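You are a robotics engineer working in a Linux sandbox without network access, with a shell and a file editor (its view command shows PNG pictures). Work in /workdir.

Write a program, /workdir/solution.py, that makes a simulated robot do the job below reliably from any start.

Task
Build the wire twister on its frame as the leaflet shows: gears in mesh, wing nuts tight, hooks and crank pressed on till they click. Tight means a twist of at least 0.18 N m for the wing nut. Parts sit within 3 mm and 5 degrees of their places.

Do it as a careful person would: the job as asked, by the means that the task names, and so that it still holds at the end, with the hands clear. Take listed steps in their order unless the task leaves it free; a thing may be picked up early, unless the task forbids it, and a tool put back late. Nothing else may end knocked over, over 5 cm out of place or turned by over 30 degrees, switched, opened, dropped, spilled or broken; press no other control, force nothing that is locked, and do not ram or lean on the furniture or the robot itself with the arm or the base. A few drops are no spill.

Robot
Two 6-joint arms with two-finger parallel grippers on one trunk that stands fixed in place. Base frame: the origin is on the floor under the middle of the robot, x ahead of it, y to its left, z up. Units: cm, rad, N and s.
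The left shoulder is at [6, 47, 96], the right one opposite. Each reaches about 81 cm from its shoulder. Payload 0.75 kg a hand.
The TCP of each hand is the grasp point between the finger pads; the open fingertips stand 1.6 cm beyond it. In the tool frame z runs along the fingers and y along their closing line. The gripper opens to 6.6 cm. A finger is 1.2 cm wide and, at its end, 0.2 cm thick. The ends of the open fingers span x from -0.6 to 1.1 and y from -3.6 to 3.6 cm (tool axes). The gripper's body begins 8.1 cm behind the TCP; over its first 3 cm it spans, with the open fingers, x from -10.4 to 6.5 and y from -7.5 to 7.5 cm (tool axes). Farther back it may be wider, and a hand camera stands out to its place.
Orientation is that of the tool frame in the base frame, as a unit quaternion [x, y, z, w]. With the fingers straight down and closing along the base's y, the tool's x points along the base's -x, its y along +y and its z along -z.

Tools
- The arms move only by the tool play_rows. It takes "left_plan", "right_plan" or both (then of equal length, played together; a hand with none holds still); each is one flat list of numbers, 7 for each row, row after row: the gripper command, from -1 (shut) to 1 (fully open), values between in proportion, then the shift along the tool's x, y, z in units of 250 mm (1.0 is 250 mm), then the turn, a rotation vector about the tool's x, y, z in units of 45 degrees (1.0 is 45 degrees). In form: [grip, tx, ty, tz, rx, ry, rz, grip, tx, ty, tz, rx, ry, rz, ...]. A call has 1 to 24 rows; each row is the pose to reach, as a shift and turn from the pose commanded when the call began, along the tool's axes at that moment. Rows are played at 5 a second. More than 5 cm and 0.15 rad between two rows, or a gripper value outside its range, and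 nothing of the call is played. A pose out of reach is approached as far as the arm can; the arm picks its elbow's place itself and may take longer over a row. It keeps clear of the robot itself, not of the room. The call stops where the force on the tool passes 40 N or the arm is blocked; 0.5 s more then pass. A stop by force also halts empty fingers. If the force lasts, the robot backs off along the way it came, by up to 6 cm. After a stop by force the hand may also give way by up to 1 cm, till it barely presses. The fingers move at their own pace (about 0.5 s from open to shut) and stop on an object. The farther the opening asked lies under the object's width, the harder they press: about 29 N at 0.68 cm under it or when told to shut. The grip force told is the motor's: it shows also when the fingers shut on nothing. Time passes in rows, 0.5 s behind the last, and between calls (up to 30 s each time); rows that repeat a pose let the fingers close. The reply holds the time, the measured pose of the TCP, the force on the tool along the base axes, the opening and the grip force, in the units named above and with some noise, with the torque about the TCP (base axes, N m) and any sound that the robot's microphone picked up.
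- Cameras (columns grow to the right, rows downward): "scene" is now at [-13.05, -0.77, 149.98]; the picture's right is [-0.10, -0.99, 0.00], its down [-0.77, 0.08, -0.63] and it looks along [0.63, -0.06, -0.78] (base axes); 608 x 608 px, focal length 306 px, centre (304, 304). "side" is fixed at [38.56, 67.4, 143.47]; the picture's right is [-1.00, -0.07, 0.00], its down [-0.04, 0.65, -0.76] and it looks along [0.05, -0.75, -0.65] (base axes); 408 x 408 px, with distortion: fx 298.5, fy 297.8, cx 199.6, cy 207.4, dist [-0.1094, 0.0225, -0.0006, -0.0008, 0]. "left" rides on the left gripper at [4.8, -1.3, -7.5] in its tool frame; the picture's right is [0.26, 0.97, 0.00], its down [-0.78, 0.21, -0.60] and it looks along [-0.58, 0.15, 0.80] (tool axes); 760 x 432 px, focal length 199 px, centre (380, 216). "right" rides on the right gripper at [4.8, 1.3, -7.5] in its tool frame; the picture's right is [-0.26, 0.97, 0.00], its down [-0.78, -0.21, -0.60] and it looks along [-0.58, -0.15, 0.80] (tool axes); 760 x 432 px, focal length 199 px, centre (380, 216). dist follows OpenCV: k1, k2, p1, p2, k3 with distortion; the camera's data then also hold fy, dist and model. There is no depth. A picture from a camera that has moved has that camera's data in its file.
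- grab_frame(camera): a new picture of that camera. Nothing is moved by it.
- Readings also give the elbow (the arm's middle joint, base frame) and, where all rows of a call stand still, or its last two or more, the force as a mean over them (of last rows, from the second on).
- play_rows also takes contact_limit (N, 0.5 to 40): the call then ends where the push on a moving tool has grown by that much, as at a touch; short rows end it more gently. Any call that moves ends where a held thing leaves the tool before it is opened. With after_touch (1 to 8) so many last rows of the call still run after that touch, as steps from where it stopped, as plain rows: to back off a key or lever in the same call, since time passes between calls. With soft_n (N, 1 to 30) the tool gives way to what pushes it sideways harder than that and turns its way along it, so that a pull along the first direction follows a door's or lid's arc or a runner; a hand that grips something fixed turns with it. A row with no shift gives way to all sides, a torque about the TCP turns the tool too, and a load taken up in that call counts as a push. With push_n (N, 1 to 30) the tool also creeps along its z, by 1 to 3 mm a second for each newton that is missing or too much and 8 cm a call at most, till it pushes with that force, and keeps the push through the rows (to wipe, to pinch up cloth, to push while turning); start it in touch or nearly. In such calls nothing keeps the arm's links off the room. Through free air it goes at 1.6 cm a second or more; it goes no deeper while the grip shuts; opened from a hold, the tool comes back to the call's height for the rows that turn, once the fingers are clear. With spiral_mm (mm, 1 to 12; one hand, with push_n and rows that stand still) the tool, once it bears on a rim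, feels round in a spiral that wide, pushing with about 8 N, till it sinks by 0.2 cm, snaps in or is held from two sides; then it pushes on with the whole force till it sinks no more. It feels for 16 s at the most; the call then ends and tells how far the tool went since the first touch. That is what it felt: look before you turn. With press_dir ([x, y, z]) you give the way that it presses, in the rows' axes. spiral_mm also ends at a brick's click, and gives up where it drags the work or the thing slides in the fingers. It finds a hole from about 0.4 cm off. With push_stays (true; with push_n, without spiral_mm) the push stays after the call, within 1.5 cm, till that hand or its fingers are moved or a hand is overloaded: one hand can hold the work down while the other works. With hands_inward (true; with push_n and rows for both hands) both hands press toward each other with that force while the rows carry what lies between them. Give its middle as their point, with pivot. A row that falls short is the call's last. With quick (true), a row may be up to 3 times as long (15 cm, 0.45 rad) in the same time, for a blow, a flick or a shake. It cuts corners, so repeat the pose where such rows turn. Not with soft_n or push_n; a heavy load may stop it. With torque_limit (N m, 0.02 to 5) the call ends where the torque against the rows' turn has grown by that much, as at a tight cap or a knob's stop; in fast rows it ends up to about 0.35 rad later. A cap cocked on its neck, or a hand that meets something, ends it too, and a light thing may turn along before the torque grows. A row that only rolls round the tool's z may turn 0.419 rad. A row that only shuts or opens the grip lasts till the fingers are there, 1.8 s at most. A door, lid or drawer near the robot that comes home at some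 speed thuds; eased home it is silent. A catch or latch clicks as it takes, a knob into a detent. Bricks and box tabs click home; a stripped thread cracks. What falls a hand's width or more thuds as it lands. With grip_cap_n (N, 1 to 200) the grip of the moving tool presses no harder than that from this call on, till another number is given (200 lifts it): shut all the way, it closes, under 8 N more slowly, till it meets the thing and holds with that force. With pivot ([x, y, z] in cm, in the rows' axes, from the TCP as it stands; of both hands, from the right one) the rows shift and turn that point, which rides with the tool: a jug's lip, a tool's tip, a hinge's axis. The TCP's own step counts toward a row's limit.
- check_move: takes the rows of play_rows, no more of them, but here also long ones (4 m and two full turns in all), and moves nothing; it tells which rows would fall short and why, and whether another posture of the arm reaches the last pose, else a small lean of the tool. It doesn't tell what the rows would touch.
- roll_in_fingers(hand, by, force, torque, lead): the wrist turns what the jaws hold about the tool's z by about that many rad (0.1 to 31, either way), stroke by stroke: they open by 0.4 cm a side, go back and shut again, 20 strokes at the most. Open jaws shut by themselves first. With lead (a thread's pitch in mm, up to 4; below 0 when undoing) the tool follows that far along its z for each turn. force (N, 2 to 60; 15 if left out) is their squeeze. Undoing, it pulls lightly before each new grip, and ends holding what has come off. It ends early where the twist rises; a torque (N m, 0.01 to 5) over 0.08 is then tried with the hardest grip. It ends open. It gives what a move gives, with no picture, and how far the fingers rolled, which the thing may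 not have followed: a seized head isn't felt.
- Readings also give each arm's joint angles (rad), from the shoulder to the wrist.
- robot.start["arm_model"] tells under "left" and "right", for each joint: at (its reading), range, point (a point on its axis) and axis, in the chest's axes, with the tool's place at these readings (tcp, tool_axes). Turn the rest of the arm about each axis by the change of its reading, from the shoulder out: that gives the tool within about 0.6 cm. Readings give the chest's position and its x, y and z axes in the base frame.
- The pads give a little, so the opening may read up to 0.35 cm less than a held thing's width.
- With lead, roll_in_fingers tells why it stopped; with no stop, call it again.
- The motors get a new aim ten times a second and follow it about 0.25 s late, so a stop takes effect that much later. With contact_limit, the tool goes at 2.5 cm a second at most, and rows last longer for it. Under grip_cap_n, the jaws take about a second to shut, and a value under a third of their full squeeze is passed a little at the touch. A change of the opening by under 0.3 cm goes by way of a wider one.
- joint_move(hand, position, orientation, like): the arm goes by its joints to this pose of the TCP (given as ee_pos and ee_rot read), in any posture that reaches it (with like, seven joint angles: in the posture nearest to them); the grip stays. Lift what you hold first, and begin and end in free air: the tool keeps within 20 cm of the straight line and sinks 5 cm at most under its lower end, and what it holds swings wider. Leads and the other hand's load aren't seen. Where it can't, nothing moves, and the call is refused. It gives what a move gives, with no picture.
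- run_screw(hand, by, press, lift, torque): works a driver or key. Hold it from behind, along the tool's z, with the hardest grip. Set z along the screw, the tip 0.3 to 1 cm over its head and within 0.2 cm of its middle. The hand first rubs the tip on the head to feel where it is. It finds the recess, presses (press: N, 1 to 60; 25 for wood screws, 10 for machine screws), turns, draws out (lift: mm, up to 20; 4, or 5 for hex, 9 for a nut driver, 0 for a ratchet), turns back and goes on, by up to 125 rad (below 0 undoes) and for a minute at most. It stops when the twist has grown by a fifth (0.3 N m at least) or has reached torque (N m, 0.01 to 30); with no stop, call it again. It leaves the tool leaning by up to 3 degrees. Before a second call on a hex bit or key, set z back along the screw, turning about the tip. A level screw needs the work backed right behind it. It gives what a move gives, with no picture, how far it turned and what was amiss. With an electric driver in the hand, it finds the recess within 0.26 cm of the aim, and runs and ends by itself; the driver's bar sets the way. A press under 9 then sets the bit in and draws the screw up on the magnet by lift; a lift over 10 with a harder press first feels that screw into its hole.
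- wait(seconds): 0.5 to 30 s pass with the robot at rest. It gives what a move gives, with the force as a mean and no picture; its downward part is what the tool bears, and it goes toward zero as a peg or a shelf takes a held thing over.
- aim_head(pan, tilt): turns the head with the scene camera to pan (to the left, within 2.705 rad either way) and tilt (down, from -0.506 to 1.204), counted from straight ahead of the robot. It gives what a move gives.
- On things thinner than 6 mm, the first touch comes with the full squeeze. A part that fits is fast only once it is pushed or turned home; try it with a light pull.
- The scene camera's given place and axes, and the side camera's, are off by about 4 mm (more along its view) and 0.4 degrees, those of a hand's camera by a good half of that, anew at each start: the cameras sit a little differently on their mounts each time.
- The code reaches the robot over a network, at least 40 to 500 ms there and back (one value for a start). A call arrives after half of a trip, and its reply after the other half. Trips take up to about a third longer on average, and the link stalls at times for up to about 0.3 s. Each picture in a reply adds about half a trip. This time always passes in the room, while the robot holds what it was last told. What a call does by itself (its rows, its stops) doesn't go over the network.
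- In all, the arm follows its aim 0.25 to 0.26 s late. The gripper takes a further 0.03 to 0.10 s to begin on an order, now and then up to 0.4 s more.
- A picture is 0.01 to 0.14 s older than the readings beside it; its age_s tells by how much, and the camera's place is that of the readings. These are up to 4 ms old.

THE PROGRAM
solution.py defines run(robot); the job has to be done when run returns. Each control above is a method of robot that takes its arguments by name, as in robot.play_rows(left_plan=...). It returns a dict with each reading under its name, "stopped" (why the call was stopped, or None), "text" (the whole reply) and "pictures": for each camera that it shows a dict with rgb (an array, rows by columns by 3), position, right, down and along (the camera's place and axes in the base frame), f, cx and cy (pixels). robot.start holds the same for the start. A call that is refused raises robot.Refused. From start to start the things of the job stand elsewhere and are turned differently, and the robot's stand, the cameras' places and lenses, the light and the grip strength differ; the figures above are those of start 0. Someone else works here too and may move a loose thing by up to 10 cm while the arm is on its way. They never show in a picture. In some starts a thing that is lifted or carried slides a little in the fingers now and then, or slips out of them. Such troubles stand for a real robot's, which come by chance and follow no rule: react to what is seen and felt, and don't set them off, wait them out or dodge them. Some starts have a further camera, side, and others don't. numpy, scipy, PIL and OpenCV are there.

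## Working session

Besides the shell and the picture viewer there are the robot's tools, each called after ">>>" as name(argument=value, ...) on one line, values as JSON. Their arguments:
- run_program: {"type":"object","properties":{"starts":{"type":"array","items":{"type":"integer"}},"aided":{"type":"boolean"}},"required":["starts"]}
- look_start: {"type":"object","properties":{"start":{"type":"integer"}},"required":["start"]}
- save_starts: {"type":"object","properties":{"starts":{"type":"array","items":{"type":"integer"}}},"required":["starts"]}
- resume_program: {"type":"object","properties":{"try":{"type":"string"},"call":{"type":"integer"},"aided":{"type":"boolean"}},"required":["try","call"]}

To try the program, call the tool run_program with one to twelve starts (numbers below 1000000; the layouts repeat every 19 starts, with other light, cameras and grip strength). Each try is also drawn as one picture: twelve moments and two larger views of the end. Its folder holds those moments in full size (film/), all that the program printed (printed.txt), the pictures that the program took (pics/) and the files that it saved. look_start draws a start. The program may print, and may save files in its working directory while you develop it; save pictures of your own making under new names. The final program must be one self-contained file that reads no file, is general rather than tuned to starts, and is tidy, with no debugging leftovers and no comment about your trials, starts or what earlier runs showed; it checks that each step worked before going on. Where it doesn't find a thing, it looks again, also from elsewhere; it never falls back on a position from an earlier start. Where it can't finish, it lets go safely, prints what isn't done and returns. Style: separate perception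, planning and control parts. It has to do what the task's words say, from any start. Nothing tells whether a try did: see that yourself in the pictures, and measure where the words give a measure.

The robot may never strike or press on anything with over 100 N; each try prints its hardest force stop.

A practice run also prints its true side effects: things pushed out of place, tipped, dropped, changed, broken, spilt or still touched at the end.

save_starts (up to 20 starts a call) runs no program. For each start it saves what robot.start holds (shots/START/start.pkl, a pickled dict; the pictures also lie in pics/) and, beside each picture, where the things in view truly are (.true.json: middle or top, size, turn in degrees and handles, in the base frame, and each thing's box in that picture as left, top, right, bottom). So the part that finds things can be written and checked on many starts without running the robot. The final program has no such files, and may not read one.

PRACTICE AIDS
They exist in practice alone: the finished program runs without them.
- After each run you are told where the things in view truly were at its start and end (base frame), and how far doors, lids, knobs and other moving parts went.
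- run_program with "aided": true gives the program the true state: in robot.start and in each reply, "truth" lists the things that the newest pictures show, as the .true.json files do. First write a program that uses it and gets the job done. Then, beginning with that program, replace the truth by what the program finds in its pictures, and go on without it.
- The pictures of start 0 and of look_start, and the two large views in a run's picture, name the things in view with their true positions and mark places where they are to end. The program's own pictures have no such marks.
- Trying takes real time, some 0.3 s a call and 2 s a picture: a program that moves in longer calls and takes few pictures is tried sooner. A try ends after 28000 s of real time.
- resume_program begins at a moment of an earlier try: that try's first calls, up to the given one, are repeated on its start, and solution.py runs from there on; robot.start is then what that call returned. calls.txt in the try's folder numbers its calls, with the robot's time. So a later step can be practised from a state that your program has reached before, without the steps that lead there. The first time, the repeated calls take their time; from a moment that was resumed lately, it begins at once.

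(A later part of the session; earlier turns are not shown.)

```bash
cd /workdir && cat src/d_vision.py src/e_calib.py src/f_search.py
```

```text
# ======================================================================================
# Perception: pictures, and shapes fitted to their edges
# ======================================================================================

def camera_pose(picture):
    left, _, right = np.linalg.svd(np.column_stack([picture["right"], picture["down"], picture["along"]]))
    return pose(picture["position"], left @ right)


class View:
    """A picture, the pose of its camera, and which of its pixels show the room."""

    def __init__(self, picture, camera):
        self.camera = camera
        self.focal, self.centre = picture["f"], np.array([picture["cx"], picture["cy"]])
        self.image = cv2.GaussianBlur(np.asarray(picture["rgb"], np.float32), (0, 0), 0.6)
        self.free = np.zeros(self.image.shape[:2], np.float32)
        self.free[3:-3, 3:-3] = 1
        self._gradients, self.colours = {}, None

    def pixels(self, local):
        """Pixels of points that are given in the camera's axes."""
        return self.focal * local[..., :2] / np.maximum(local[..., 2:], 0.3) + self.centre

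    def project(self, points):
        return self.pixels(apply(inverse(self.camera), points))

    def normals(self, points, tangents):
        """Pixels and unit normals of edge points that are given in the camera's axes."""
        pixels = self.pixels(points)
        along = unit(self.pixels(points + 0.01 * tangents) - pixels)
        return pixels, along[..., ::-1] * [1, -1]

    @staticmethod
    def sample(image, pixels):
        flat = np.clip(pixels.reshape(-1, 2) - 0.5, -9, 9999).astype(np.float32)
        grid = np.resize(flat, (len(flat) // 1024 + 1, 1024, 2))
        values = cv2.remap(image, grid, None, cv2.INTER_LINEAR, borderMode=cv2.BORDER_REPLICATE)
        return values.reshape(-1, *image.shape[2:])[:len(flat)].reshape(pixels.shape[:-1] + image.shape[2:])

    def shows(self, pixels):
        return self.sample(self.free, pixels) > 0.9

    def hide(self, hulls, margin=2):
        """Blanks out convex bodies, given by their corners in the camera's axes."""
        for hull in hulls:
            outline = cv2.convexHull(np.clip(self.pixels(hull), -5000, 5000).round().astype(np.int32))
            cv2.fillConvexPoly(self.free, outline, 0)
            cv2.polylines(self.free, [outline], True, 0, 2 * margin)

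    def edge_evidence(self, pixels, normals, blur=0.0):
        """From -1 to 1: whether edges with these normals pass through these pixels."""
        if blur not in self._gradients:
            dx, dy = (cv2.Sobel(self.image, -1, *order, scale=1 / 8) for order in ((1, 0), (0, 1)))
            tensor = np.dstack([(dx * dx - dy * dy).sum(2), 2 * (dx * dy).sum(2), (dx * dx + dy * dy).sum(2)])
            tensor = cv2.GaussianBlur(tensor, (0, 0), blur) if blur else tensor
            floor = (3 + 0.03 * cv2.blur(self.image.mean(2), (9, 9))) ** 2
            self._gradients[blur] = np.ascontiguousarray(tensor[..., :2] / (tensor[..., 2] + floor)[..., None])
        double = self.sample(self._gradients[blur], pixels)
        nx, ny = normals[..., 0], normals[..., 1]
        return double[..., 0] * (nx * nx - ny * ny) + double[..., 1] * 2 * nx * ny

    def nearest_edges(self, pixels, normals, reach):
        """Along each normal the best edge within reach (px): its pixel, and a weight from 0 to 1."""
        steps = np.arange(-reach - 1, reach + 1.01, 0.5)
        profile = self.sample(self.image, pixels[:, None] + steps[:, None] * normals[:, None])
        slope = np.linalg.norm(profile[:, 2:] - profile[:, :-2], axis=2)
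        before, peak, after = slope[:, :-2], slope[:, 1:-1], slope[:, 2:]
        steps = steps[2:-2]
        merit = np.sqrt(peak) * np.exp(-0.5 * (steps / reach) ** 2) * (peak >= before) * (peak >= after)
        best = np.arange(len(pixels)), merit.argmax(1)
        fraction = (before - after)[best] / np.minimum((before - 2 * peak + after)[best], -1e-6)
        found = pixels + (steps[best[1]] + 0.25 * np.clip(fraction, -1, 1))[:, None] * normals
        weight = (merit[best] > 0) * ramp(self.edge_evidence(found, normals), 0.15, 0.7)
        return found, normals, weight * self.shows(found) * self.shows(pixels)


def seen_contour(shape, placed):
    """The contour of a shape that is placed so in a camera's axes, in those axes."""
    points, tangents = shape.contour(inverse(placed)[:3, 3])
    return apply(placed, points), tangents @ placed[:3, :3].T


def edge_scores(shape, view, place, shifts, blur=0.0, count=400):
    """How well the shape's edges agree with the picture, for each shift (base axes) of its place."""
    to_camera = inverse(view.camera)
    points, tangents = seen_contour(shape, to_camera @ place)
    stride = len(points) // count + 1
    points, tangents = points[::stride], tangents[::stride]
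    pixels, normals = view.normals(points + (shifts @ to_camera[:3, :3].T)[:, None], tangents)
    shown = view.shows(pixels)
    total = np.sum(view.edge_evidence(pixels, normals, blur) * shown, axis=1)
    return total / np.maximum(shown.sum(1), 0.5 * len(points) + 1)


def edge_score(shape, view, place):
    return edge_scores(shape, view, place, np.zeros((1, 3)))[0]


def square_grid(reach, step, axes=np.eye(3)[:2]):
    ticks = np.arange(-int(reach / step), int(reach / step) + 1) * step
    return np.array(list(itertools.product(ticks, repeat=len(axes)))) @ np.array(axes)


def best_place(shape, view, place, shifts, turns=(0,), blur=1.0):
    """The score and pose of the best among these shifts, and these turns about its own z."""
    best = -1, place
    for angle in turns:
        turned = place @ pose(rotation=about_z(angle))
        scores = edge_scores(shape, view, turned, shifts, blur, 160)
        if scores.max() > best[0]:
            best = scores.max(), shifted(turned, shifts[scores.argmax()])
    return best


def fit_edges(sights, placements, spread, start=None, reaches=(3, 2, 1.5), noise=1.0):
    """Fits parameters so that the edges of shapes fall on the edges in pictures.

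    sights lists (shape, view); placements(parameters) gives each one's pose in its camera's axes.
    Each parameter is expected within its spread of zero.
    """
    spread = np.array(spread, float)
    values = np.zeros(len(spread)) if start is None else np.array(start, float)
    for reach in reaches:
        matches = []
        for (shape, view), placed in zip(sights, placements(values)):
            points, tangents = shape.contour(inverse(placed)[:3, 3])
            pixels, normals = view.normals(apply(placed, points), tangents @ placed[:3, :3].T)
            matches.append((view, points) + view.nearest_edges(pixels, normals, reach))

        def misses(trial):
            return np.concatenate([np.sum((view.pixels(apply(placed, points)) - found) * normals, axis=1)
                                   for (view, points, found, normals, _), placed in zip(matches, placements(trial))])

        weights = np.concatenate([match[4] for match in matches]) / noise ** 2
        miss = misses(values)
        slopes = np.column_stack([(misses(values + step) - miss) / 1e-3 for step in np.diag(spread * 1e-3)])
        change = np.zeros(len(spread))
        for tolerance in reach * np.array([0.8, 0.5, 0.3, 0.25, 0.25]):
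            weighted = slopes.T * (weights / (1 + ((miss + slopes @ change) / tolerance) ** 2))
            change = np.linalg.solve(weighted @ slopes + np.eye(len(spread)), -weighted @ miss - values / spread)
        values = values + change * spread
    return values


def fit_place(shape, views, place, spread, reaches=(3, 2, 1.5)):
    """The pose near the given one that suits the pictures; spread is for shift and turn."""
    def placements(change):
        return [inverse(view.camera) @ nudged(place, change) for view in views]
    return nudged(place, fit_edges([(shape, view) for view in views], placements, spread, reaches=reaches))


# ======================================================================================
# Perception: where the hand and its camera truly are
# ======================================================================================

class ArmModel:
    """Turns an arm's readings into true poses. Its errors are found from pictures of the frame."""
    # Joint zeros, yield of three joints under weight, shift and turn of the camera, shift of the base.
    SPREAD = np.r_[[0.01] * 3, [0.05] * 3, 0.01, 0.02, 0.05, [0.3] * 3, [0.005] * 3, [0.15] * 3]

    def __init__(self, side):
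        self.side = side
        self.errors = np.zeros(len(self.SPREAD))
        self.mounts = []

    def correction(self, joints, errors=None):
        """The motion that takes the tool from where it is read to where it is."""
        errors = self.errors if errors is None else errors
        true = joints + errors[:6]
        true[[1, 2, 4]] += errors[6:9] * gravity_levers(joints)[[1, 2, 4]]
        return shifted(forward(self.side, true), errors[15:18]) @ inverse(forward(self.side, joints))

    def mount_error(self, errors=None):
        return nudged(np.eye(4), (self.errors if errors is None else errors)[9:15])

    def mount(self, errors=None):
        """The camera's pose in the tool's axes."""
        first = self.mounts[0]
        mean = nudged(first, np.median([difference(mount, first) for mount in self.mounts], axis=0))
        return mean @ self.mount_error(errors)

    def camera(self, joints, given, errors=None):
        return self.correction(joints, errors) @ given @ self.mount_error(errors)

    def joints_for(self, tool):
        """The joint readings at which the tool truly has this pose."""
        joints = solve_joints(self.side, tool)
        for _ in range(3):
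            joints = solve_joints(self.side, inverse(self.correction(joints)) @ tool)
        return joints


@dataclass
class Shot:
    """A picture from a hand's camera, with the readings that it was taken at."""
    model: ArmModel
    picture: dict
    joints: np.ndarray
    opening: float

    def camera(self, errors=None):
        return self.model.camera(self.joints, camera_pose(self.picture), errors)

    def tool(self):
        return self.camera() @ inverse(self.model.mount())

    def view(self):
        view = View(self.picture, self.camera())
        view.hide([apply(inverse(self.model.mount()), hull) for hull in hand_hulls(self.opening)])
        return view


class Calibration:
    """Fits the errors of both arms, and the pose of the frame, to pictures of the bare frame."""

    def __init__(self, models, frame):
        self.models, self.first_guess, self.frame = models, frame, frame
        self.sightings = []

    def fit_fingers(self, shot):
        """Finds the camera's shift on its mount from where it sees the open fingers."""
        model, shape = shot.model, finger_shape(shot.opening)
        view = View(shot.picture, model.mount())
        _, place = best_place(shape, view, np.eye(4), square_grid(0.75, 0.075, np.eye(3)))
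        place = fit_place(shape, [view], place, [0.3] * 3 + [1e-4] * 3)
        if edge_score(shape, view, place) > 0.6:
            model.errors[9:12] -= view.camera[:3, :3].T @ place[:3, 3]

    def add(self, shot):
        """Takes in a picture if it shows the frame, and brings that arm's errors roughly in line."""
        view = shot.view()
        earlier = [(other, seen) for other, seen in self.sightings if other.model is shot.model]
        reach = 4.5 if len(earlier) < 2 else 2.0
        _, place = best_place(FRAME, view, self.frame, square_grid(reach, 0.2), np.arange(-9, 10, 3) * DEG, 2.0)
        place = fit_place(FRAME, [view], place, [1, 1, 1, 0.05, 0.05, 0.05], (6, 4, 3, 2, 2))
        if edge_score(FRAME, view, place) < 0.65:
            return False
        self.sightings.append((shot, inverse(view.camera) @ place))
        probes, start = ring(5, 0, 4), shot.model.errors.copy()
        spread = ArmModel.SPREAD * np.where(np.arange(len(start)) // 3 == 3, 0.1, 1)
        expected = np.where(np.arange(len(start)) // 3 == 3, start, 0)

        def misses(errors):
            apart = [apply(other.camera(errors) @ seen, probes) - apply(self.frame, probes)
                     for other, seen in earlier + self.sightings[-1:]]
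            return np.r_[np.ravel(apart) / 0.1, (errors - expected) / spread]

        shot.model.errors = least_squares(misses, start, x_scale=spread, max_nfev=8).x
        return True

    def finish(self):
        """Fits everything to all the edges at once; returns the worst agreement of a picture."""
        shots = [shot for shot, _ in self.sightings]
        views = [shot.view() for shot in shots]
        sights = ([(FRAME, view) for view in views]
                  + [(finger_shape(shot.opening), View(shot.picture, np.eye(4))) for shot in shots[::2]])

        def split(values):
            errors = dict(zip(self.models, values[:-4].reshape(len(self.models), -1)))
            return errors, nudged(self.first_guess, np.r_[values[-4:-1], 0, 0, values[-1]])

        def placements(values):
            errors, frame = split(values)
            mounts = {model: inverse(model.mount(errors[model])) for model in self.models}
            return ([inverse(shot.camera(errors[shot.model])) @ frame for shot in shots]
                    + [mounts[shot.model] for shot in shots[::2]])

        spread = np.r_[np.tile(ArmModel.SPREAD, len(self.models)), 1, 1, 0.2, 0.05]
        start = np.concatenate([model.errors for model in self.models] + [np.zeros(4)])
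        errors, self.frame = split(fit_edges(sights, placements, spread, start, (4, 3, 2, 2, 1.5), noise=2.0))
        for model in self.models:
            model.errors = errors[model]
        return min(edge_score(FRAME, shot.view(), self.frame) for shot in shots)


# ======================================================================================
# Perception: finding things
# ======================================================================================

def colour_maps(view):
    """How much each pixel is of each colour, judged against the green of the table."""
    if view.colours is None:
        logs = np.log(view.image + 8)
        warm, cool, light = logs[..., 0] - logs[..., 1], logs[..., 2] - logs[..., 1], logs.mean(2)
        green = (warm < -0.08) & (warm > -0.5) & (np.abs(cool + 0.05) < 0.2) & (light > 3.9) & (view.free > 0)
        usual = [np.median(layer[green]) if green.sum() > 500 else default
                 for layer, default in ((warm, -0.22), (cool, -0.07), (light, 4.9))]
        warm, cool, light = warm - usual[0], cool - usual[1], light - usual[2]
        small = cv2.resize(view.image, None, fx=0.25, fy=0.25, interpolation=cv2.INTER_AREA).astype(np.uint8)
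        ground = np.log(cv2.resize(cv2.medianBlur(small, 21), light.shape[::-1]).astype(np.float32) + 8)
        glare = ramp(view.image.min(2), 195, 230)
        view.colours = {
            "blue": ramp(cool - warm, 0.3, 0.6),
            "red": ramp(warm, 0.55, 0.85) * ramp(cool, -0.7, -0.45),
            "yellow": ramp(-cool, 0.22, 0.55) * ramp(warm, 0, 0.12) * ramp(-warm, -0.9, -0.65),
            "black": ramp(-light, 0.35, 0.75) * ramp(-np.abs(warm - 0.15), -0.45, -0.3) * ramp(cool, -0.3, -0.1),
            "white": ramp(light, -0.3, 0) * ramp(warm, 0.05, 0.13) * ramp(cool, -0.06, 0.02) * ramp(-warm, -0.5, -0.35),
            "pale": ramp(light, 0, 0.2) * ramp(warm, 0.05, 0.15) * ramp(cool, -0.45, -0.25),
            "table": ramp(-np.hypot(warm, cool), -0.2, -0.1),
            "steel": (ramp(np.linalg.norm(logs - ground, axis=2) + np.abs(warm), 0.12, 0.4)
                      * ramp(-np.hypot(warm - 0.12, cool - 0.03), -0.45, -0.28))}
        view.colours["brass"] = np.maximum(view.colours["yellow"], 0.8 * glare)
    return view.colours


def paint_scores(shape, view, place, shifts, round_only=False):
    """From 0 to 1: how well the colours suit the shape, for each shift of its place."""
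    maps, scores = colour_maps(view), []
    names = list(shape.paint)
    for name in names[:2] if round_only else names:
        pixels = view.project(apply(place, shape.paint[name]) + shifts[:, None])
        shown = view.shows(pixels)
        values = 1 - view.sample(maps[names[0]], pixels) if name == "other" else view.sample(maps[name], pixels)
        scores.append(np.sum(values * shown, 1) / np.maximum(shown.sum(1), 0.5 * shown.shape[1]))
    return np.prod(scores, 0)


@dataclass
class Find:
    score: float
    place: np.ndarray


def turns_of(shape):
    size = np.abs(np.vstack([points for points, _ in shape.edges])[:, :2]).max()
    count = int(shape.period * size / (0.25 + 0.05 * size)) + 1
    return np.arange(count) * shape.period / count


def rate(shape, view, place, floor=0.0):
    """About 1 where the picture shows the shape at this place; its colours count at least the floor."""
    colours = paint_scores(shape, view, place, np.zeros((1, 3)))[0]
    return max(edge_score(shape, view, place), 0) * np.sqrt(max(colours, floor)) / shape.clarity


def locate(shape, view, place, reach, turns=(0,), floor=0.5):
    """The best upright place of the shape within this reach of the given one, at its height."""
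    step = max(0.1, 1.2 * np.linalg.norm(place[:3, 3] - view.camera[:3, 3]) / view.focal)
    _, place = best_place(shape, view, place, square_grid(reach, step), turns)
    place = fit_place(shape, [view], place, [0.3, 0.3, 0.01, 0.002, 0.002, 0.1 if shape.period else 1e-4], (2, 2, 1.5))
    return Find(rate(shape, view, place, floor), place)


def sight_frame(shape, view, place, reach, swing=6 * DEG):
    """Where the view shows the frame, which is expected at this place and may be off by the reach."""
    spread = [0.15, 0.15, 1e-3, 1e-4, 1e-4, 0.01]
    turns = np.arange(-swing, swing + DEG, 2 * DEG)
    _, afar = best_place(shape, view, place, square_grid(reach, 0.15 + 0.02 * reach), turns, 1.5 + 0.1 * reach)
    near, far = (fit_place(shape, [view], start, spread, (4, 3, 2, 1.5)) for start in (place, afar))
    near, far = (Find(edge_score(shape, view, found), found) for found in (near, far))
    return far if far.score > near.score + 0.06 else near


def search(shape, view, height, centre=None, radius=60.0, tries=8):
    """Upright things of this shape that stand at this height, the best first."""
    step = 0.3
    xs, ys = (np.arange(low, high, step) for low, high in BENCH)
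    spots = np.stack(np.meshgrid(xs, ys, [height], indexing="ij"), -1)[:, :, 0]
    centre = view.camera[:3, 3] if centre is None else centre
    wanted = (np.linalg.norm(spots[..., :2] - centre[:2], axis=-1) < radius)
    wanted &= unit(view.camera[:3, 3] - spots)[..., 2] > 0.35
    if not wanted.any():
        return []
    scores = np.zeros(wanted.shape, np.float32)
    scores[wanted] = paint_scores(shape, view, np.eye(4), spots[wanted], round_only=True)
    scores = cv2.GaussianBlur(scores, (0, 0), 1.0)
    peaks = np.argwhere((scores >= cv2.dilate(scores, np.ones((7, 7)))) & (scores > 0.15))
    finds = []
    for peak in sorted(map(tuple, peaks), key=lambda peak: -scores[peak])[:tries]:
        finds.append(locate(shape, view, pose(spots[peak]), shape.slack, turns_of(shape), 0.0))
    return distinct(finds)


def distinct(finds, gap=1.5):
    kept = []
    for find in sorted(finds, key=lambda find: -find.score):
        if all(spacing(find.place, other.place) > gap for other in kept):
            kept.append(find)
    return kept


def take_stock(views, bench, kinds):
    """The loose parts of these kinds that the views show; each spot goes to the kind that suits it best."""
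    parts = [Part(kind, find.place, find.score) for kind in kinds for view in views
             for find in search(kind.shape, view, bench.table + kind.rest, radius=32, tries=kind.count + 3)
             if find.score > 0.5 and not bench.is_on_frame(find.place)]
    parts = distinct(parts, 2.2)
    return [part for kind in kinds for part in [part for part in parts if part.kind is kind][:bench.wanted(kind)]]


def bare_table(view, spots, radius):
    """For each spot on the table, the share of its surroundings that is seen to be bare."""
    pixels = view.project(spots[:, None] + np.vstack([ring(radius * share, 0, 12) for share in (0.25, 0.6, 1)]))
    return np.mean((view.sample(colour_maps(view)["table"], pixels) > 0.5) & view.shows(pixels), axis=1)
```

```bash
cd /workdir && cat src/g_planning.py src/h_control.py
```

```text
# ======================================================================================
# Planning: which hand holds a part, and how
# ======================================================================================

SPARE_OPENING = 1.3
FORK_HEIGHT = 0.8
GRIPPER_BODY = np.array([(x, y, -8.1) for x in (-10.4, -5, 0, 3) for y in np.linspace(-7.5, 7.5, 9)]
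                        + [(6.5, y, -8.1) for y in np.linspace(-3.5, 3.5, 5)])
FINGER_SKIN = np.array([a + (b - a) * share for hull in FINGER_HULLS[:2] for a, b in itertools.combinations(hull, 2)
                        for share in (0, 0.25, 0.5, 0.75, 1)])
FINGER_SKIN = np.unique(np.round(FINGER_SKIN / 0.2), axis=0) * 0.2


def posture_cost(model, tool):
    """Nothing for an easy posture, more near a limit or a straight wrist, infinite out of reach."""
    joints = model.joints_for(tool)
    room = min((joints[2] - 0.53) / 0.2, (1.2 - joints[1]) / 0.08, (joints[4] - 0.2) / 0.25,
               (1.75 - joints[4]) / 0.2, (1.9 - abs(joints[3])) / 0.6, (2.8 - abs(joints[5])) / 0.5)
    return np.inf if room < 0 else (1 - min(room, 1)) ** 2


def pillars_of(parts):
    """Rows of x, y, radius and top of the upright cylinders that these parts fill."""
    rows = [np.r_[apply(part.place, (x, y, 0))[:2], radius, part.place[2, 3] + height]
            for part in parts for x, y, radius, height in part.kind.pillars]
    return np.reshape(rows, (-1, 4))


def clearance(tool, opening, pillars):
    """The least distance between the hand and these cylinders."""
    pillars = pillars[np.linalg.norm(pillars[:, :2] - tool[:2, 3], axis=1) < 16 + pillars[:, 2]]
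    if not len(pillars):
        return np.inf
    points = apply(tool, np.vstack(on_fingers(FINGER_SKIN, opening) + [GRIPPER_BODY]))
    points = points[points[:, 2] < pillars[:, 3].max() + 2, None]
    beside = np.linalg.norm(points[..., :2] - pillars[:, :2], axis=-1) - pillars[:, 2]
    return np.maximum(beside, points[..., 2] - pillars[:, 3]).min(initial=np.inf)


def grasp_pose(kind, position, azimuth, tilt):
    """The tool's pose with the pads on the axis of an upright part that stands at this position."""
    rotation = hand_rotation(azimuth, tilt)
    lowest = FINGER_TIP[1]
    on_axis = FINGER_TIP[:2].mean(0) + [0.3 * np.sin(tilt), 0, 0]
    offset = np.r_[-(rotation @ on_axis)[:2], kind.tips - (rotation @ lowest)[2]]
    return pose(position + offset, rotation)


def grasp_cost(model, kind, position, azimuth, tilt, pillars):
    tool = grasp_pose(kind, position, azimuth, tilt)
    cost = posture_cost(model, tool)
    if np.isfinite(cost):
        cost = max(cost, posture_cost(model, raised(tool, 6)))
    if not np.isfinite(cost):
        return cost
    room = clearance(tool, kind.width + SPARE_OPENING, pillars)
    return np.inf if room < 0.15 else cost + 2 * (1 - min(room, 1)) ** 2 + 0.1 * wrap(azimuth - bearing(model.side, position)) ** 2


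def azimuth_pairs(side, part, goal, keyed):
    """Azimuths of the hand where it takes the part, and where it sets it down (turned as the goal, if keyed)."""
    kind, here, there = part.kind, bearing(side, part.place[:3, 3]), bearing(side, goal[:3, 3])
    if kind.sideways is None:
        picks = here + np.arange(-90, 91, 10) * DEG
    else:
        along = here + wrap(yaw_of(part.place) + kind.facing - here, np.pi)
        picks = np.unique(np.add.outer(along + np.pi * np.arange(-1, 2), kind.sideways * np.arange(-1, 2)))
    for pick in picks[np.abs(picks - here) < 125 * DEG]:
        places = there + np.arange(-60, 61, 10) * DEG
        if keyed:
            period = kind.shape.period
            places = there + wrap(pick + yaw_of(goal) - yaw_of(part.place) - there, period) + period * np.arange(-2, 3)
        yield from ((pick, place) for place in places[np.abs(places - there) < 125 * DEG])


@dataclass
class Transfer:
    part: Part
    side: str
    tilt: float
    pick_azimuth: float
    place_azimuth: float
    cost: float


def plan_transfer(model, part, goal, pillars, keyed, swing):
    """The cheapest way for this arm to bring the part to the goal, and to turn it there by the swing."""
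    @functools.cache
    def rounded_cost(at_goal, degrees, tilt):
        return grasp_cost(model, part.kind, (goal if at_goal else part.place)[:3, 3], degrees * DEG, tilt, pillars)

    def cost(at_goal, azimuth, tilt):
        return rounded_cost(at_goal, 2 * round(azimuth / (2 * DEG)), tilt)

    best, pairs = None, list(azimuth_pairs(model.side, part, goal, keyed))
    for tilt in np.arange(0, 46, 3) * DEG:
        for pick, place in pairs:
            limit, total = best.cost if best else np.inf, 2.5 * tilt ** 2
            if total < limit:
                total += max(cost(True, place, tilt), cost(True, place - swing, tilt))
            if total < limit:
                total += cost(False, pick, tilt)
            if total < limit:
                best = Transfer(part, model.side, tilt, pick, place, total)
    return best


def fork_pose(position, azimuth, tilt, roll):
    """The tool's pose with its fingertips on either side of a wing nut's hub, rolled clockwise by so much."""
    leaning = hand_rotation(azimuth, tilt)
    rotation = leaning @ about_z(roll)
    between_tips = position + FORK_HEIGHT * UP - 0.6 * np.sin(tilt) * leaning[:, 0]
    return pose(between_tips - rotation @ FINGER_TIP[:2].mean(0), rotation)


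def fork_tilt(model, position):
    """The least tilt at which this arm works at ease on a wing nut, or None."""
    for tilt in np.arange(0, 16, 3) * DEG:
        if posture_cost(model, fork_pose(position, bearing(model.side, position), tilt, 0)) == 0:
            return tilt
    return None


def viewing_pose(model, target, rotation, distance):
    """A pose from which the camera sees the target just below the fingertips, drawn in till in reach."""
    camera = model.mount()
    ray = camera[:3, :3] @ unit(np.array([0, -0.33, 1]))
    tool = pose(target - rotation @ (camera[:3, 3] + distance * ray), rotation)
    inward = unit(np.r_[(SHOULDERS[model.side] - target)[:2], 0])
    for _ in range(30):
        joints = model.joints_for(tool)
        if joints[2] > 0.55 and joints[1] < 1.19:
            break
        tool = shifted(tool, 0.6 * inward)
    return tool


class Bench:
    """What is known of the frame, of the parts on it (placed in its axes) and of the loose parts."""

    def __init__(self):
        self.frame, self.table = None, TABLE_HEIGHT
        self.loose, self.built = [], {}

    def stock(self, kind):
        return [part for part in self.loose if part.kind is kind]

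    def wanted(self, kind):
        return kind.count - sum(slot.kind is kind for slot in self.built)

    def fitted(self, kind):
        return next(part for part in self.built.values() if part.kind is kind)

    def shape(self):
        return assembly_shape(self.built.values())

    def is_on_frame(self, place):
        x, y, _ = (inverse(self.frame) @ place)[:3, 3]
        return abs(x) < 7.5 and abs(y + 1.5) < 9.7

    def seat(self, slot):
        """The place of the slot's part in the frame's axes; a gear is turned to mesh with the large one."""
        yaw = 0.0
        if slot.kind in (SMALL_GEARS, CRANK_GEARS):
            toward = np.arctan2(slot.spot[1], slot.spot[0])
            phase = (yaw_of(self.fitted(LARGE_GEARS).place) - toward) / LARGE_GEAR.period
            yaw = toward + np.pi + (0.5 - phase) * slot.kind.shape.period
        return pose((*slot.spot, slot.height), about_z(yaw))

    def pillars(self, *clear):
        """The cylinders that all known things fill, but for those at these places."""
        studs = [np.r_[apply(self.frame, (x, y, 0))[:2], 0.4, self.frame[2, 3] + STUD_HEIGHT] for x, y in STUDS.values()]
        parts = self.loose + [Part(part.kind, self.frame @ part.place) for part in self.built.values()]
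        pillars = np.vstack(studs + [pillars_of([part for part in parts
                                                 if all(spacing(part.place, place) > 0.5 for place in clear)])])
        return pillars[[all(np.linalg.norm(row[:2] - place[:2, 3]) > 0.5 for place in clear) for row in pillars]]

    def safe_height(self):
        """For the TCP: over everything, with a part hanging below it."""
        return self.pillars()[:, 3].max() + 6.5

    def plan(self, models, parts, goal, keyed, swing=0.0):
        """The cheapest transfer of one of these parts to the goal by one of these arms, or None."""
        options = [plan_transfer(model, part, goal, self.pillars(part.place, goal), keyed, swing)
                   for part in parts for model in models]
        return min(filter(None, options), key=lambda option: option.cost, default=None)


# ======================================================================================
# Control: one soft arm
# ======================================================================================

def between(start, end, share):
    return nudged(start, share * difference(end, start))


def straight(start, end, step=2.5):
    """Poses along a straight line, the last steps shorter."""
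    change = difference(end, start)
    count = int(max(np.linalg.norm(change[:3]) / step, np.linalg.norm(change[3:]) / 0.09)) + 1
    return [nudged(start, share * change) for share in eased(count)]


def eased(count):
    return np.r_[np.arange(1, count), count - 0.3, count] / count


class Arm:
    """Moves the true tool along given poses, making up for the sag and friction of the joints."""
    SAG = np.array([0, 0.045, 0.022, 0.025, 0.025, 0])  # rad for each metre of gravity lever
    FRICTION = np.array([0.002, 0.004, 0.0075, 0.0025, 0.003, 0.0025])  # rad of lag
    LOAD_FRICTION = np.array([0, 0.022, 0, 0, 0, 0])  # more lag for each metre of gravity lever
    STIFFNESS = np.array([75, 280, 300, 65, 70, 30])  # N m / rad
    MAX_ROWS = 24

    def __init__(self, robot, side):
        self.robot, self.side = robot, side
        self.model = ArmModel(side)
        self.grip = FULL_OPENING
        self.clicks = 0
        self.extra_lag = np.zeros((2, 6))  # learnt, for each joint turning up and turning down
        self.take_in(robot.start)
        self.aim = self.read  # the commanded pose, by dead reckoning
        self.aim_is_known = False
        self.model.mounts.append(inverse(self.read) @ camera_pose(robot.start["pictures"][side]))

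    def take_in(self, reply):
        self.reply = reply
        self.joints = np.array(reply[f"{self.side}_joint angles"])[[0, 1, 3, 4, 5, 6]] * JOINT_SIGNS[self.side]
        self.read = pose(reply[f"{self.side}_ee_pos"], Rotation.from_quat(reply[f"{self.side}_ee_rot"]).as_matrix())
        self.opening = reply[f"{self.side}_opening"]
        self.force = np.array(reply.get(f"{self.side}_mean force", reply[f"{self.side}_ft_force"]))
        self.clicks += "click" in reply["text"]
        if reply["stopped"] or "out of reach" in reply["text"]:
            self.aim, self.aim_is_known = self.read, False

    @property
    def tool(self):
        return self.model.correction(self.joints) @ self.read

    def shoot(self):
        picture = self.robot.grab_frame(camera=self.side)["pictures"][self.side]
        if len(self.model.mounts) < 8:
            self.model.mounts.append(inverse(self.read) @ camera_pose(picture))
        return Shot(self.model, picture, self.joints, self.opening)

    def aim_for(self, joints, heading=np.zeros(6), push=None):
        """The pose to command so that joints that turn this way come to these readings and push so."""
        levers = gravity_levers(joints)
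        lag = self.FRICTION + self.LOAD_FRICTION * np.abs(levers) + np.where(heading > 0, *self.extra_lag)
        aim = joints - self.SAG * levers + heading * lag
        if push is not None:
            aim = aim + jacobian(joints)[:3].T @ push / 100 / self.STIFFNESS
        return forward(self.side, aim)

    def play(self, aims, **options):
        """Commands these poses, five a second, with further ones where a step is too long."""
        rows, last = [], self.aim
        for aim in aims:
            change = difference(aim, last)
            count = int(max(np.linalg.norm(change[:3]) / 4.8, np.linalg.norm(change[3:]) / 0.145)) + 1
            rows += [nudged(last, change * (k + 1) / count) for k in range(count)]
            last = aim
        for first in range(0, len(rows), self.MAX_ROWS):
            chunk, plan = rows[first:first + self.MAX_ROWS], []
            for row in chunk:
                step = inverse(self.aim) @ row
                plan += [2 * self.grip / FULL_OPENING - 1, *(step[:3, 3] / 25), *(turn_vector(step) / (np.pi / 4))]
            reply = self.robot.play_rows(**{f"{self.side}_plan": [float(value) for value in plan]}, **options)
            self.aim = chunk[-1]
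            self.take_in(reply)
            if reply["stopped"]:
                return False
        return True

    def trace(self, path, pushes=None, dwell=2, **options):
        """Follows a list of joint readings. Without pushes the joints are left relaxed at its end."""
        aims, heading, last = [], np.zeros(6), solve_joints(self.side, self.read)
        for index, joints in enumerate(path):
            heading = np.clip(heading + (joints - last) / 0.001, -1, 1)
            aims.append(self.aim_for(joints, heading, None if pushes is None else pushes[index]))
            last = joints
        aims += aims[-1:] * dwell
        if pushes is None:
            aims.append(self.aim_for(last))
        return self.play(aims, **options), heading

    def move(self, *goals, step=2.5, **options):
        """Goes through these true poses on straight lines."""
        poses = [tool for start, end in zip((self.tool,) + goals, goals) for tool in straight(start, end, step)]
        return self.trace([self.model.joints_for(tool) for tool in poses], **options)[0]

    def travel(self, goal, height):
        """Goes up to the given height, across by the joints, and down to the goal."""
        up, over = (raised(tool, max(0, height - tool[2, 3])) for tool in (self.tool, goal))
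        if not self.aim_is_known:
            self.move(raised(up, 2))
            self.jump(raised(up, 4))
            up = self.tool
        path = [self.model.joints_for(tool) for tool in straight(self.tool, up)]
        start, end = path[-1], self.model.joints_for(over)
        count = int(max(np.linalg.norm(difference(over, up)[:3]) / 3.5, np.abs(end - start).max() / 0.11)) + 1
        for share in eased(count):
            joints = start + share * (end - start)
            tool = self.model.correction(joints) @ forward(self.side, joints)
            if tool[2, 3] < height - 0.3:
                joints = self.model.joints_for(raised(tool, height - tool[2, 3]))
            path.append(joints)
        path += [self.model.joints_for(tool) for tool in straight(over, goal)]
        if not self.trace(path)[0]:
            raise Setback(f"the {self.side} arm was stopped on its way")

    def jump(self, goal):
        """Goes to a pose in free air by the robot's own joint move, which also resets the aim."""
        aim = self.aim_for(self.model.joints_for(goal))
        like = np.insert(solve_joints(self.side, aim) * JOINT_SIGNS[self.side], 2, 0)
        reply = self.robot.joint_move(hand=self.side, position=aim[:3, 3].tolist(), like=like.tolist(),
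                                      orientation=Rotation.from_matrix(aim[:3, :3]).as_quat().tolist())
        self.aim, self.aim_is_known = aim, True
        self.take_in(reply)

    def miss(self, goal):
        return difference(goal, self.tool)

    def settle(self, goal, level=0.08, height=0.2, tries=4):
        """Steps toward a pose close by till the tool is within these distances of it."""
        for tried in range(tries + 1):
            miss = self.miss(goal)
            if np.linalg.norm(miss[:2]) < level and abs(miss[2]) < height and np.linalg.norm(miss[3:]) < 0.8 * DEG:
                return True
            if tried == tries:
                break
            start, target = solve_joints(self.side, self.read), self.model.joints_for(goal)
            count = int(np.linalg.norm(miss[:3]) / 0.7) + 1
            free, heading = self.trace([start + share * (target - start) for share in eased(count)])
            if not free:
                return False
            short = (target - solve_joints(self.side, self.read)) * heading
            for row, sign in enumerate((1, -1)):
                self.extra_lag[row] += 0.2 * np.clip(short, -0.006, 0.006) * (heading * sign > 0.5)
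            self.extra_lag = np.clip(self.extra_lag, -0.01, 0.012)
        return False

    def lower(self, goal, force, step=0.25, dwell=3):
        """Goes slowly to a pose below, and ends pressing down with this force."""
        path = [self.model.joints_for(tool) for tool in straight(self.tool, goal, step)]
        rise = np.arange(1, int(force / 2.5) + 2)
        pushes = [0 * UP] * len(path) + [-force * UP * share for share in rise / rise[-1]]
        return self.trace(path + path[-1:] * len(rise), pushes, dwell)[0]

    def wiggle(self, middle, radius, force, twist=0.0, pivot=None):
        """Rubs round a pose while pressing down, and turns to and fro about an upright through the pivot."""
        pivot = middle[:3, 3] if pivot is None else pivot
        path, pushes = [], []
        for index in range(1, 19):
            share, along = min(index / 2, 1, (18 - index) / 2), about_z(index * np.pi / 4)
            swung = spun(middle, pivot, twist * np.sin(index * np.pi / 9))
            path.append(self.model.joints_for(shifted(swung, share * radius * along[:, 0])))
            pushes.append(force * (0.3 * share * along[:, 1] - UP))
        return self.trace(path, pushes)[0]

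    def relax(self):
        self.trace([solve_joints(self.side, self.read)], dwell=0)

    def set_grip(self, opening):
        self.grip = float(np.clip(opening, 0, FULL_OPENING))
        self.play([self.aim] * 2)
```

```bash
cd /workdir && cat src/i_job.py
```

```text
# ======================================================================================
# The job
# ======================================================================================

class Job:
    # Azimuth off the arm's bearing, tilt and roll (degrees) and distance of the looks at the frame.
    FRAME_LOOKS = ((0, 30, 0, 22), (0, 20, 40, 20), (0, 12, 0, 19), (0, 20, -40, 20),
                   (-28, 38, 0, 18), (0, 40, 0, 16), (28, 38, 0, 18))

    def __init__(self, robot):
        self.robot = robot
        self.arms = {side: Arm(robot, side) for side in SHOULDERS}
        self.models = [arm.model for arm in self.arms.values()]
        self.bench = Bench()

    # ---- getting to know the bench ----

    def park(self, arm):
        table = self.bench.table
        spot = np.array([32, 42 * np.sign(SHOULDERS[arm.side][1]), table + 26])
        if np.linalg.norm(arm.tool[:3, 3] - spot) > 3:
            if arm.tool[2, 3] < table + 17:
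                arm.move(raised(arm.tool, table + 18 - arm.tool[2, 3]))
            arm.jump(pose(spot, hand_rotation(bearing(arm.side, spot), 0)))

    def use(self, side):
        for arm in self.arms.values():
            if arm.side != side:
                self.park(arm)
        return self.arms.get(side)

    def scene_view(self, pan=0.0):
        self.use(None)
        self.robot.aim_head(pan=pan, tilt=0.85)
        picture = self.robot.grab_frame(camera="scene")["pictures"]["scene"]
        return View(picture, camera_pose(picture))

    def find_frame(self):
        for pan in (0.0, -0.3, 0.3):
            finds = search(FRAME, self.scene_view(pan), self.bench.table + BOARD_HEIGHT, radius=200, tries=4)
            if finds and finds[0].score > 0.55:
                return finds[0].place
        raise Setback("the frame was not found")

    def calibrate(self):
        calibration = Calibration(self.models, self.find_frame())
        middle = apply(calibration.frame, (0, -1, 0))
        for side in self.arms:
            arm, used = self.use(side), 0
            for azimuth, tilt, roll, distance in self.FRAME_LOOKS:
                rotation = hand_rotation(bearing(side, middle) + azimuth * DEG, tilt * DEG) @ about_z(roll * DEG)
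                arm.travel(viewing_pose(arm.model, middle, rotation, distance), self.bench.table + 11)
                shot = arm.shoot()
                if not used:
                    calibration.fit_fingers(shot)
                used += calibration.add(shot)
            if used < 5:
                raise Setback(f"the {side} camera did not see the frame well enough")
        agreement = calibration.finish()
        note("calibrated", agreement, calibration.frame[:3, 3], yaw_of(calibration.frame) / DEG)
        self.bench.frame = calibration.frame
        self.bench.table = calibration.frame[2, 3] - BOARD_HEIGHT

    def survey(self):
        """Looks over the bench from above till every part has been seen."""
        bench, views = self.bench, []
        kinds = [kind for kind in KINDS if bench.wanted(kind)]
        for offset in (0, 10, -10):
            for side, y in (("right", -29 + offset), ("left", 19 + offset)):
                arm = self.use(side)
                arm.grip = 0
                for x, tilt in ((38, 0), (48, 7), (57, 20), (66, 33)):
                    arm.travel(pose((x, y, bench.table + 20), hand_rotation(0, tilt * DEG)), bench.table + 19)
                    views.append(arm.shoot().view())
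            bench.loose = take_stock(views, bench, kinds)
            note("stock", [(p.kind.shape.name[:6], *p.place[:2, 3].round(1), round(p.score, 2)) for p in bench.loose])
            if all(len(bench.stock(kind)) == bench.wanted(kind) for kind in kinds):
                return

    def track_frame(self, view, reach=1.2):
        find = sight_frame(self.bench.shape(), view, self.bench.frame, reach)
        note("frame", find.score, difference(find.place, self.bench.frame), draw=(self.bench.shape(), view, find.place))
        if find.score > 0.3:
            self.bench.frame = find.place

    # ---- taking a part and putting it in ----

    def grip(self, transfer):
        """Closes the fingers on the part; returns its pose in the tool's axes."""
        part, kind, arm = transfer.part, transfer.part.kind, self.use(transfer.side)
        shape, planned_yaw = kind.shape, yaw_of(part.place)
        spread = [0.3, 0.3, 0.1, 0.002, 0.002, 0.1 if shape.period else 1e-4]
        note("PLAN", shape.name, transfer.side, np.array([transfer.tilt, transfer.pick_azimuth, transfer.place_azimuth]) / DEG, transfer.cost)

        def grasp():
            turned = wrap(yaw_of(part.place) - planned_yaw, shape.period) if shape.period else 0
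            return grasp_pose(kind, part.place[:3, 3], transfer.pick_azimuth + turned, transfer.tilt)

        arm.grip = kind.width + SPARE_OPENING
        middle = raised(part.place, kind.tips)[:3, 3]
        arm.travel(viewing_pose(arm.model, middle, grasp()[:3, :3], 17), self.bench.safe_height())
        views = [arm.shoot().view()]
        find = locate(shape, views[0], part.place, 1.0, np.arange(-9, 10, 3) * DEG if shape.period else (0,))
        note("look", find.score, difference(find.place, part.place), draw=(shape, views[0], find.place))
        if find.score < 0.5:
            raise Setback(f"the {shape.name} is gone")
        part.place = find.place
        hover = min(kind.height, 2.6 + kind.tips) - kind.tips + 0.9
        arm.move(raised(grasp(), hover + 1), raised(grasp(), hover))
        views.append(arm.shoot().view())
        part.place = fit_place(shape, views, locate(shape, views[1], part.place, 0.4).place, spread)
        note("hover", [rate(shape, view, part.place, 0.5) for view in views], difference(part.place, find.place), part.place[:3, 3],
             draw=(shape, views[1], part.place))
        if rate(shape, views[1], part.place, 0.5) < 0.4:
            raise Setback(f"the {shape.name} is gone")
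        arm.settle(raised(grasp(), hover - 0.5), 0.15, 0.4, 2)
        if not arm.settle(grasp(), 0.15, 0.18, 12):
            raise Setback(f"the hand does not get round the {shape.name}")
        miss = arm.miss(grasp())
        arm.set_grip(0)
        held = inverse(arm.tool) @ part.place
        note("closed", miss, arm.opening, arm.miss(grasp()), held[:3, 3])
        if abs(arm.opening - kind.width + 0.1) > 0.35:
            raise Setback(f"the fingers missed the {shape.name}")
        held[1, 3] = 0
        return held

    def pick(self, transfer):
        held, arm = self.grip(transfer), self.arms[transfer.side]
        self.bench.loose.remove(transfer.part)
        arm.move(raised(arm.tool, 2.2), step=0.8)
        return held

    def check_held(self, arm, kind, held):
        """Returns the held part's pose in the tool's axes, and the view that shows it."""
        if abs(arm.opening - kind.width + 0.1) > 0.5:
            raise Setback(f"the {kind.shape.name} has slipped out of the fingers")
        shot = arm.shoot()
        shot.opening = max(shot.opening, kind.width)
        view, tool = shot.view(), shot.tool()
        shape = kind.shape
        spread = [0.1, 0.1, 0.03, 0.002, 0.002, 0.03 if shape.period else 1e-4]
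        near = fit_place(shape, [view], tool @ held, spread, (1.5, 1.5))
        _, far = best_place(shape, view, tool @ held, square_grid(0.5, 0.06, [tool[:3, 0]]), blur=0.8)
        far = fit_place(shape, [view], far, spread, (2, 1.5, 1.5))
        scores = [edge_score(shape, view, place) for place in (tool @ held, near, far)]
        place = far if scores[2] > scores[1] + 0.15 else between(tool @ held, near, 0.5)
        note("held", arm.opening, scores, (inverse(tool) @ near)[:3, 3] - held[:3, 3], (inverse(tool) @ far)[:3, 3] - held[:3, 3],
             difference(place, tool @ held), draw=(shape, view, place))
        return inverse(tool) @ place, view

    def carry(self, transfer, held, goal, keyed, height):
        """Brings the held part to this height over the goal; returns the goal as the part is turned."""
        kind, arm = transfer.part.kind, self.arms[transfer.side]
        wanted = yaw_of(grasp_pose(kind, goal[:3, 3], transfer.place_azimuth, transfer.tilt) @ held)
        goal = pose(goal[:3, 3], about_z(wanted + (wrap(yaw_of(goal) - wanted, kind.shape.period) if keyed else 0)))
        arm.travel(raised(goal @ inverse(held), height), self.bench.safe_height())
        return goal

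    def slide_in(self, arm, seat, depth, twist=0.0, pivot=None):
        """Lowers the held part into or onto its place; returns how far it stayed short."""
        def height():
            return -arm.miss(seat)[2]

        arm.settle(raised(seat, depth + 0.4), 0.08, 0.25, 5)
        note("mouth miss", arm.miss(raised(seat, depth + 0.4)))
        arm.lower(raised(seat, depth - 0.25), 1.0)
        note("lowered", arm.miss(raised(seat, depth)), arm.force)
        for radius in (0.1, 0.2):
            if height() > depth - 0.22:
                arm.wiggle(raised(seat, height() - 0.15), radius, 1.5, twist / 3, pivot)
                note("rubbed", arm.miss(raised(seat, depth)), arm.force)
        if height() > depth - 0.22:
            return height()
        arm.lower(seat, 1.5)
        note("pressed", arm.miss(seat), arm.force)
        for radius in (0.05, 0.12):
            if height() > 0.2:
                arm.wiggle(raised(seat, height() - 0.2), radius, 2.5, twist, pivot)
                arm.lower(seat, 2)
                note("wiggled", arm.miss(seat), arm.force)
        return height()

    def snap_on(self, arm, seat, depth):
        """Presses the held part on till it clicks; returns whether it did."""
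        arm.settle(raised(seat, depth + 0.4), 0.08, 0.25, 5)
        note("mouth miss", arm.miss(raised(seat, depth + 0.4)))
        arm.lower(raised(seat, depth - 0.25), 1.0)
        note("lowered", arm.miss(raised(seat, depth)), arm.force)
        if -arm.miss(seat)[2] > depth - 0.22:
            arm.wiggle(raised(seat, -arm.miss(seat)[2] - 0.15), 0.1, 1.5)
            note("rubbed", arm.miss(raised(seat, depth)), arm.force)
        arm.clicks = 0
        for force in (3, 6, 10, 14, 18, 24, 30):
            free = arm.lower(seat, force)
            note("pressed", force, arm.miss(seat), arm.force, arm.opening)
            if arm.clicks or not free:
                break
        return arm.clicks > 0

    def start_thread(self, arm, seat, axis):
        arm.settle(raised(seat, NUTS.depth + 0.45), 0.06, 0.25, 8)
        arm.lower(raised(seat, NUTS.depth - 0.25), 1.5)
        note("on stud", arm.miss(seat))
        resting = raised(seat, -arm.miss(seat)[2] - 0.1)
        path = [arm.model.joints_for(spun(resting, axis, -angle)) for angle in NUTS.swing * eased(10)]
        arm.trace(path, [-2 * UP] * len(path))
        note("swung", arm.miss(spun(seat, axis, -NUTS.swing)))

    def let_go(self, arm, kind):
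        arm.relax()
        arm.set_grip(kind.width + SPARE_OPENING)
        arm.move(raised(arm.tool, max(3.0, kind.height - kind.tips + 1)), step=1.2)

    def free_spots(self, side):
        """Bare spots of the table between the arms, the most open first."""
        bench, arm, middle = self.bench, self.use(side), np.array([40.0, -2, self.bench.table])
        arm.grip = 0
        spots = middle + square_grid(10, 1.0)
        bare = np.zeros(len(spots))
        for y in (4, -4):
            arm.travel(viewing_pose(arm.model, middle + (0, y, 0), hand_rotation(bearing(side, middle), 10 * DEG), 26), bench.safe_height())
            bare = np.maximum(bare, bare_table(arm.shoot().view(), spots, 3.0))
        pillars = np.vstack([bench.pillars(), np.r_[apply(bench.frame, (0, -1.5, 0))[:2], 12, 0]])
        room = (np.linalg.norm(spots[:, None, :2] - pillars[:, :2], axis=2) - pillars[:, 2]).min(1)
        return distinct([Find(free, pose(spot)) for spot, free, share in zip(spots, room, bare)
                         if share > 0.95 and free > 3], 3.5)

    def hand_over(self, kind, goal, side):
        """Has the other arm set a part of this kind down where this arm can take it to the goal."""
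        bench, arm = self.bench, next(arm for arm in self.arms.values() if arm.side != side)
        keyed, options = kind.sideways is not None, []
        for spot, turned in itertools.product(self.free_spots(arm.side), (0, 30 * DEG, -30 * DEG) if keyed else (0,)):
            stop = spot.place @ pose(rotation=about_z(bearing(side, spot.place[:3, 3]) + turned - kind.facing))
            second = bench.plan([self.arms[side].model], [Part(kind, stop)], goal, False, kind.swing)
            first = second and bench.plan([arm.model], bench.stock(kind), stop, keyed)
            if first:
                options.append((first.cost + second.cost - 0.1 * min(spot.score, 6), first, stop))
            if len(options) == 8:
                break
        if not options:
            raise Setback(f"there is no way to pass a {kind.shape.name} to the {side} hand")
        _, transfer, stop = min(options, key=lambda option: option[0])
        note("relay at", stop[:3, 3], [option[0] for option in options])
        held = self.pick(transfer)
        stop = self.carry(transfer, held, stop, keyed, 1.2)
        arm.lower(stop @ inverse(self.check_held(arm, kind, held)[0]), 1.0)
        bench.loose.append(Part(kind, stop))
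        self.let_go(arm, kind)

    def fetch(self, kind, goal, keyed):
        """A plan to bring a part to the goal, after passing one from arm to arm if that is easier."""
        bench = self.bench
        if len(bench.stock(kind)) < bench.wanted(kind):
            self.survey()
        transfer = bench.plan(self.models, bench.stock(kind), goal, keyed, kind.swing)
        side = min(SHOULDERS, key=lambda name: np.linalg.norm(SHOULDERS[name] - goal[:3, 3]))
        if transfer is None or (transfer.tilt > (20 if kind is NUTS else 40) * DEG and transfer.side != side):
            self.hand_over(kind, goal, side)
            transfer = bench.plan(self.models, bench.stock(kind), goal, keyed, kind.swing)
        if transfer is None:
            raise Setback(f"no hand can bring a {kind.shape.name} to its place")
        return transfer

    def install(self, slot):
        bench, kind = self.bench, slot.kind
        meshes = kind in (SMALL_GEARS, CRANK_GEARS)
        keyed = meshes or kind is COVERS
        transfer = self.fetch(kind, bench.frame @ bench.seat(slot), keyed)
        arm, held = self.arms[transfer.side], self.pick(transfer)
        seat = inverse(bench.frame) @ self.carry(transfer, held, bench.frame @ bench.seat(slot), keyed, kind.depth + 1.2)
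        twist = kind.shape.period / 3 if meshes else 2 * DEG * keyed
        for _ in range(3):
            held, view = self.check_held(arm, kind, held)
            self.track_frame(view)
            goal = bench.frame @ seat
            if kind is NUTS:
                self.start_thread(arm, goal @ inverse(held), goal[:3, 3])
                seat = raised(seat, NUTS.depth - 0.07) @ pose(rotation=about_z(-NUTS.swing))
                break
            if (self.snap_on(arm, goal @ inverse(held), kind.depth) if kind in (HOOKS, CRANKS) else
                    self.slide_in(arm, goal @ inverse(held), kind.depth, twist, goal[:3, 3]) < 0.45):
                break
            arm.relax()
            arm.move(raised(goal @ inverse(held), kind.depth + 1.0), step=0.8)
        else:
            raise Setback(f"the {slot.name} does not go in")
        self.let_go(arm, kind)
        view = arm.shoot().view()
        self.track_frame(view)
        find = locate(kind.shape, view, bench.frame @ seat, 0.3)
        note("placed", find.score, difference(find.place, bench.frame @ seat), draw=(kind.shape, view, find.place))
        if find.score < 0.35:
            raise Setback(f"the {slot.name} did not stay in its place")
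        bench.built[slot] = Part(kind, pose(seat[:3, 3], (inverse(bench.frame) @ find.place)[:3, :3]))
        if meshes:
            large = bench.fitted(LARGE_GEARS)
            find = locate(LARGE_GEAR, view, bench.frame @ large.place, 0.1, np.arange(-9, 10, 2) * DEG)
            note("large", find.score, difference(find.place, bench.frame @ large.place), draw=(LARGE_GEAR, view, find.place))
            large.place = pose(large.place[:3, 3], (inverse(bench.frame) @ find.place)[:3, :3])

    # ---- the wing nuts ----

    def draw_frame(self, goal):
        """Slides the frame over the table to this place, by the knob of its cover."""
        bench, cover = self.bench, self.bench.fitted(COVERS).place
        transfer = bench.plan(self.models, [Part(COVERS, bench.frame @ cover)], goal @ cover, True)
        if transfer is None:
            raise Setback("no hand can move the frame")
        arm, held = self.arms[transfer.side], self.grip(transfer)
        end = goal @ cover @ inverse(held)
        for _ in range(10):
            way = arm.miss(end)[:3] * (1, 1, 0)
            if np.linalg.norm(way) < 0.7:
                break
            stage = shifted(end, -unit(way) * max(np.linalg.norm(way) - 5, 0))
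            path = [arm.model.joints_for(tool) for tool in straight(arm.tool, stage, 0.6)]
            arm.trace(path, [4 * unit(way) * min(1, (index + 1) / 3) for index in range(len(path))])
            note("drawn", arm.miss(stage), arm.force, arm.opening)
        arm.relax()
        moved = arm.tool @ held @ inverse(cover)
        bench.frame = pose(np.r_[moved[:2, 3], goal[2, 3]], about_z(yaw_of(moved)))
        self.let_go(arm, COVERS)
        self.track_frame(arm.shoot().view(), 1.5)

    def tighten(self, slot):
        """Turns the started wing nut down with the fingers as a fork, half a turn a stroke."""
        bench, nut = self.bench, self.bench.built[slot]
        place = bench.frame @ nut.place
        side = min(SHOULDERS, key=lambda name: np.linalg.norm(SHOULDERS[name] - place[:3, 3]))
        arm, azimuth = self.use(side), bearing(side, place[:3, 3])
        tilt = fork_tilt(arm.model, place[:3, 3])
        note("fork tilt", tilt / DEG)

        def fork(roll, lift=0.0):
            return raised(fork_pose((bench.frame @ nut.place)[:3, 3], azimuth, tilt, roll), lift)

        def sweep(start, end, step):
            return [arm.model.joints_for(fork(roll)) for roll in start + (end - start) * eased(int(abs(end - start) / step) + 1)]

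        arm.grip = 5.2
        roll = wrap(azimuth - yaw_of(place) + 40 * DEG, np.pi) - 40 * DEG
        arm.travel(fork(roll, 2.5), fork(roll, 2.5)[2, 3])
        for stroke in range(16):
            arm.settle(fork(roll), 0.15, 0.3, 4)
            arm.set_grip(2.4)
            free, _ = arm.trace(sweep(roll, 114 * DEG, 0.13 if stroke < 9 else 0.07), torque_limit=0.12)
            reached = turn_vector(fork(0)[:3, :3].T @ arm.tool[:3, :3])[2]
            note("stroke", stroke, roll / DEG, reached / DEG, arm.miss(fork(reached)), brief(arm, stroke % 4 == 0 or not free))
            nut.place[2, 3] = max(slot.height, nut.place[2, 3] - 0.06)
            if not free:
                break
            arm.set_grip(5.2)
            arm.trace(sweep(reached, -114 * DEG, 0.14))
            roll = -114 * DEG
        return arm, fork, sweep, reached

    def fasten(self, slot):
        bench, home = self.bench, self.bench.frame
        for shift in range(0, 25):
            goal = shifted(home, (0, shift, 0))
            if any(fork_tilt(model, (goal @ bench.seat(slot))[:3, 3]) is not None for model in self.models):
                break
        note("shift", shift)
        if shift:
            self.draw_frame(shifted(goal, (0, 1, 0)))
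        self.install(slot)
        torque_test(self, *self.tighten(slot))
        if shift:
            self.draw_frame(home)

    def steps(self):
        yield self.calibrate,
        yield self.survey,
        for slot in SLOTS:
            yield self.fasten if slot.kind is NUTS else self.install, slot

    def build(self):
        for step, *arguments in self.steps():
            step(*arguments)


def run(robot):
    Job(robot).build()
```

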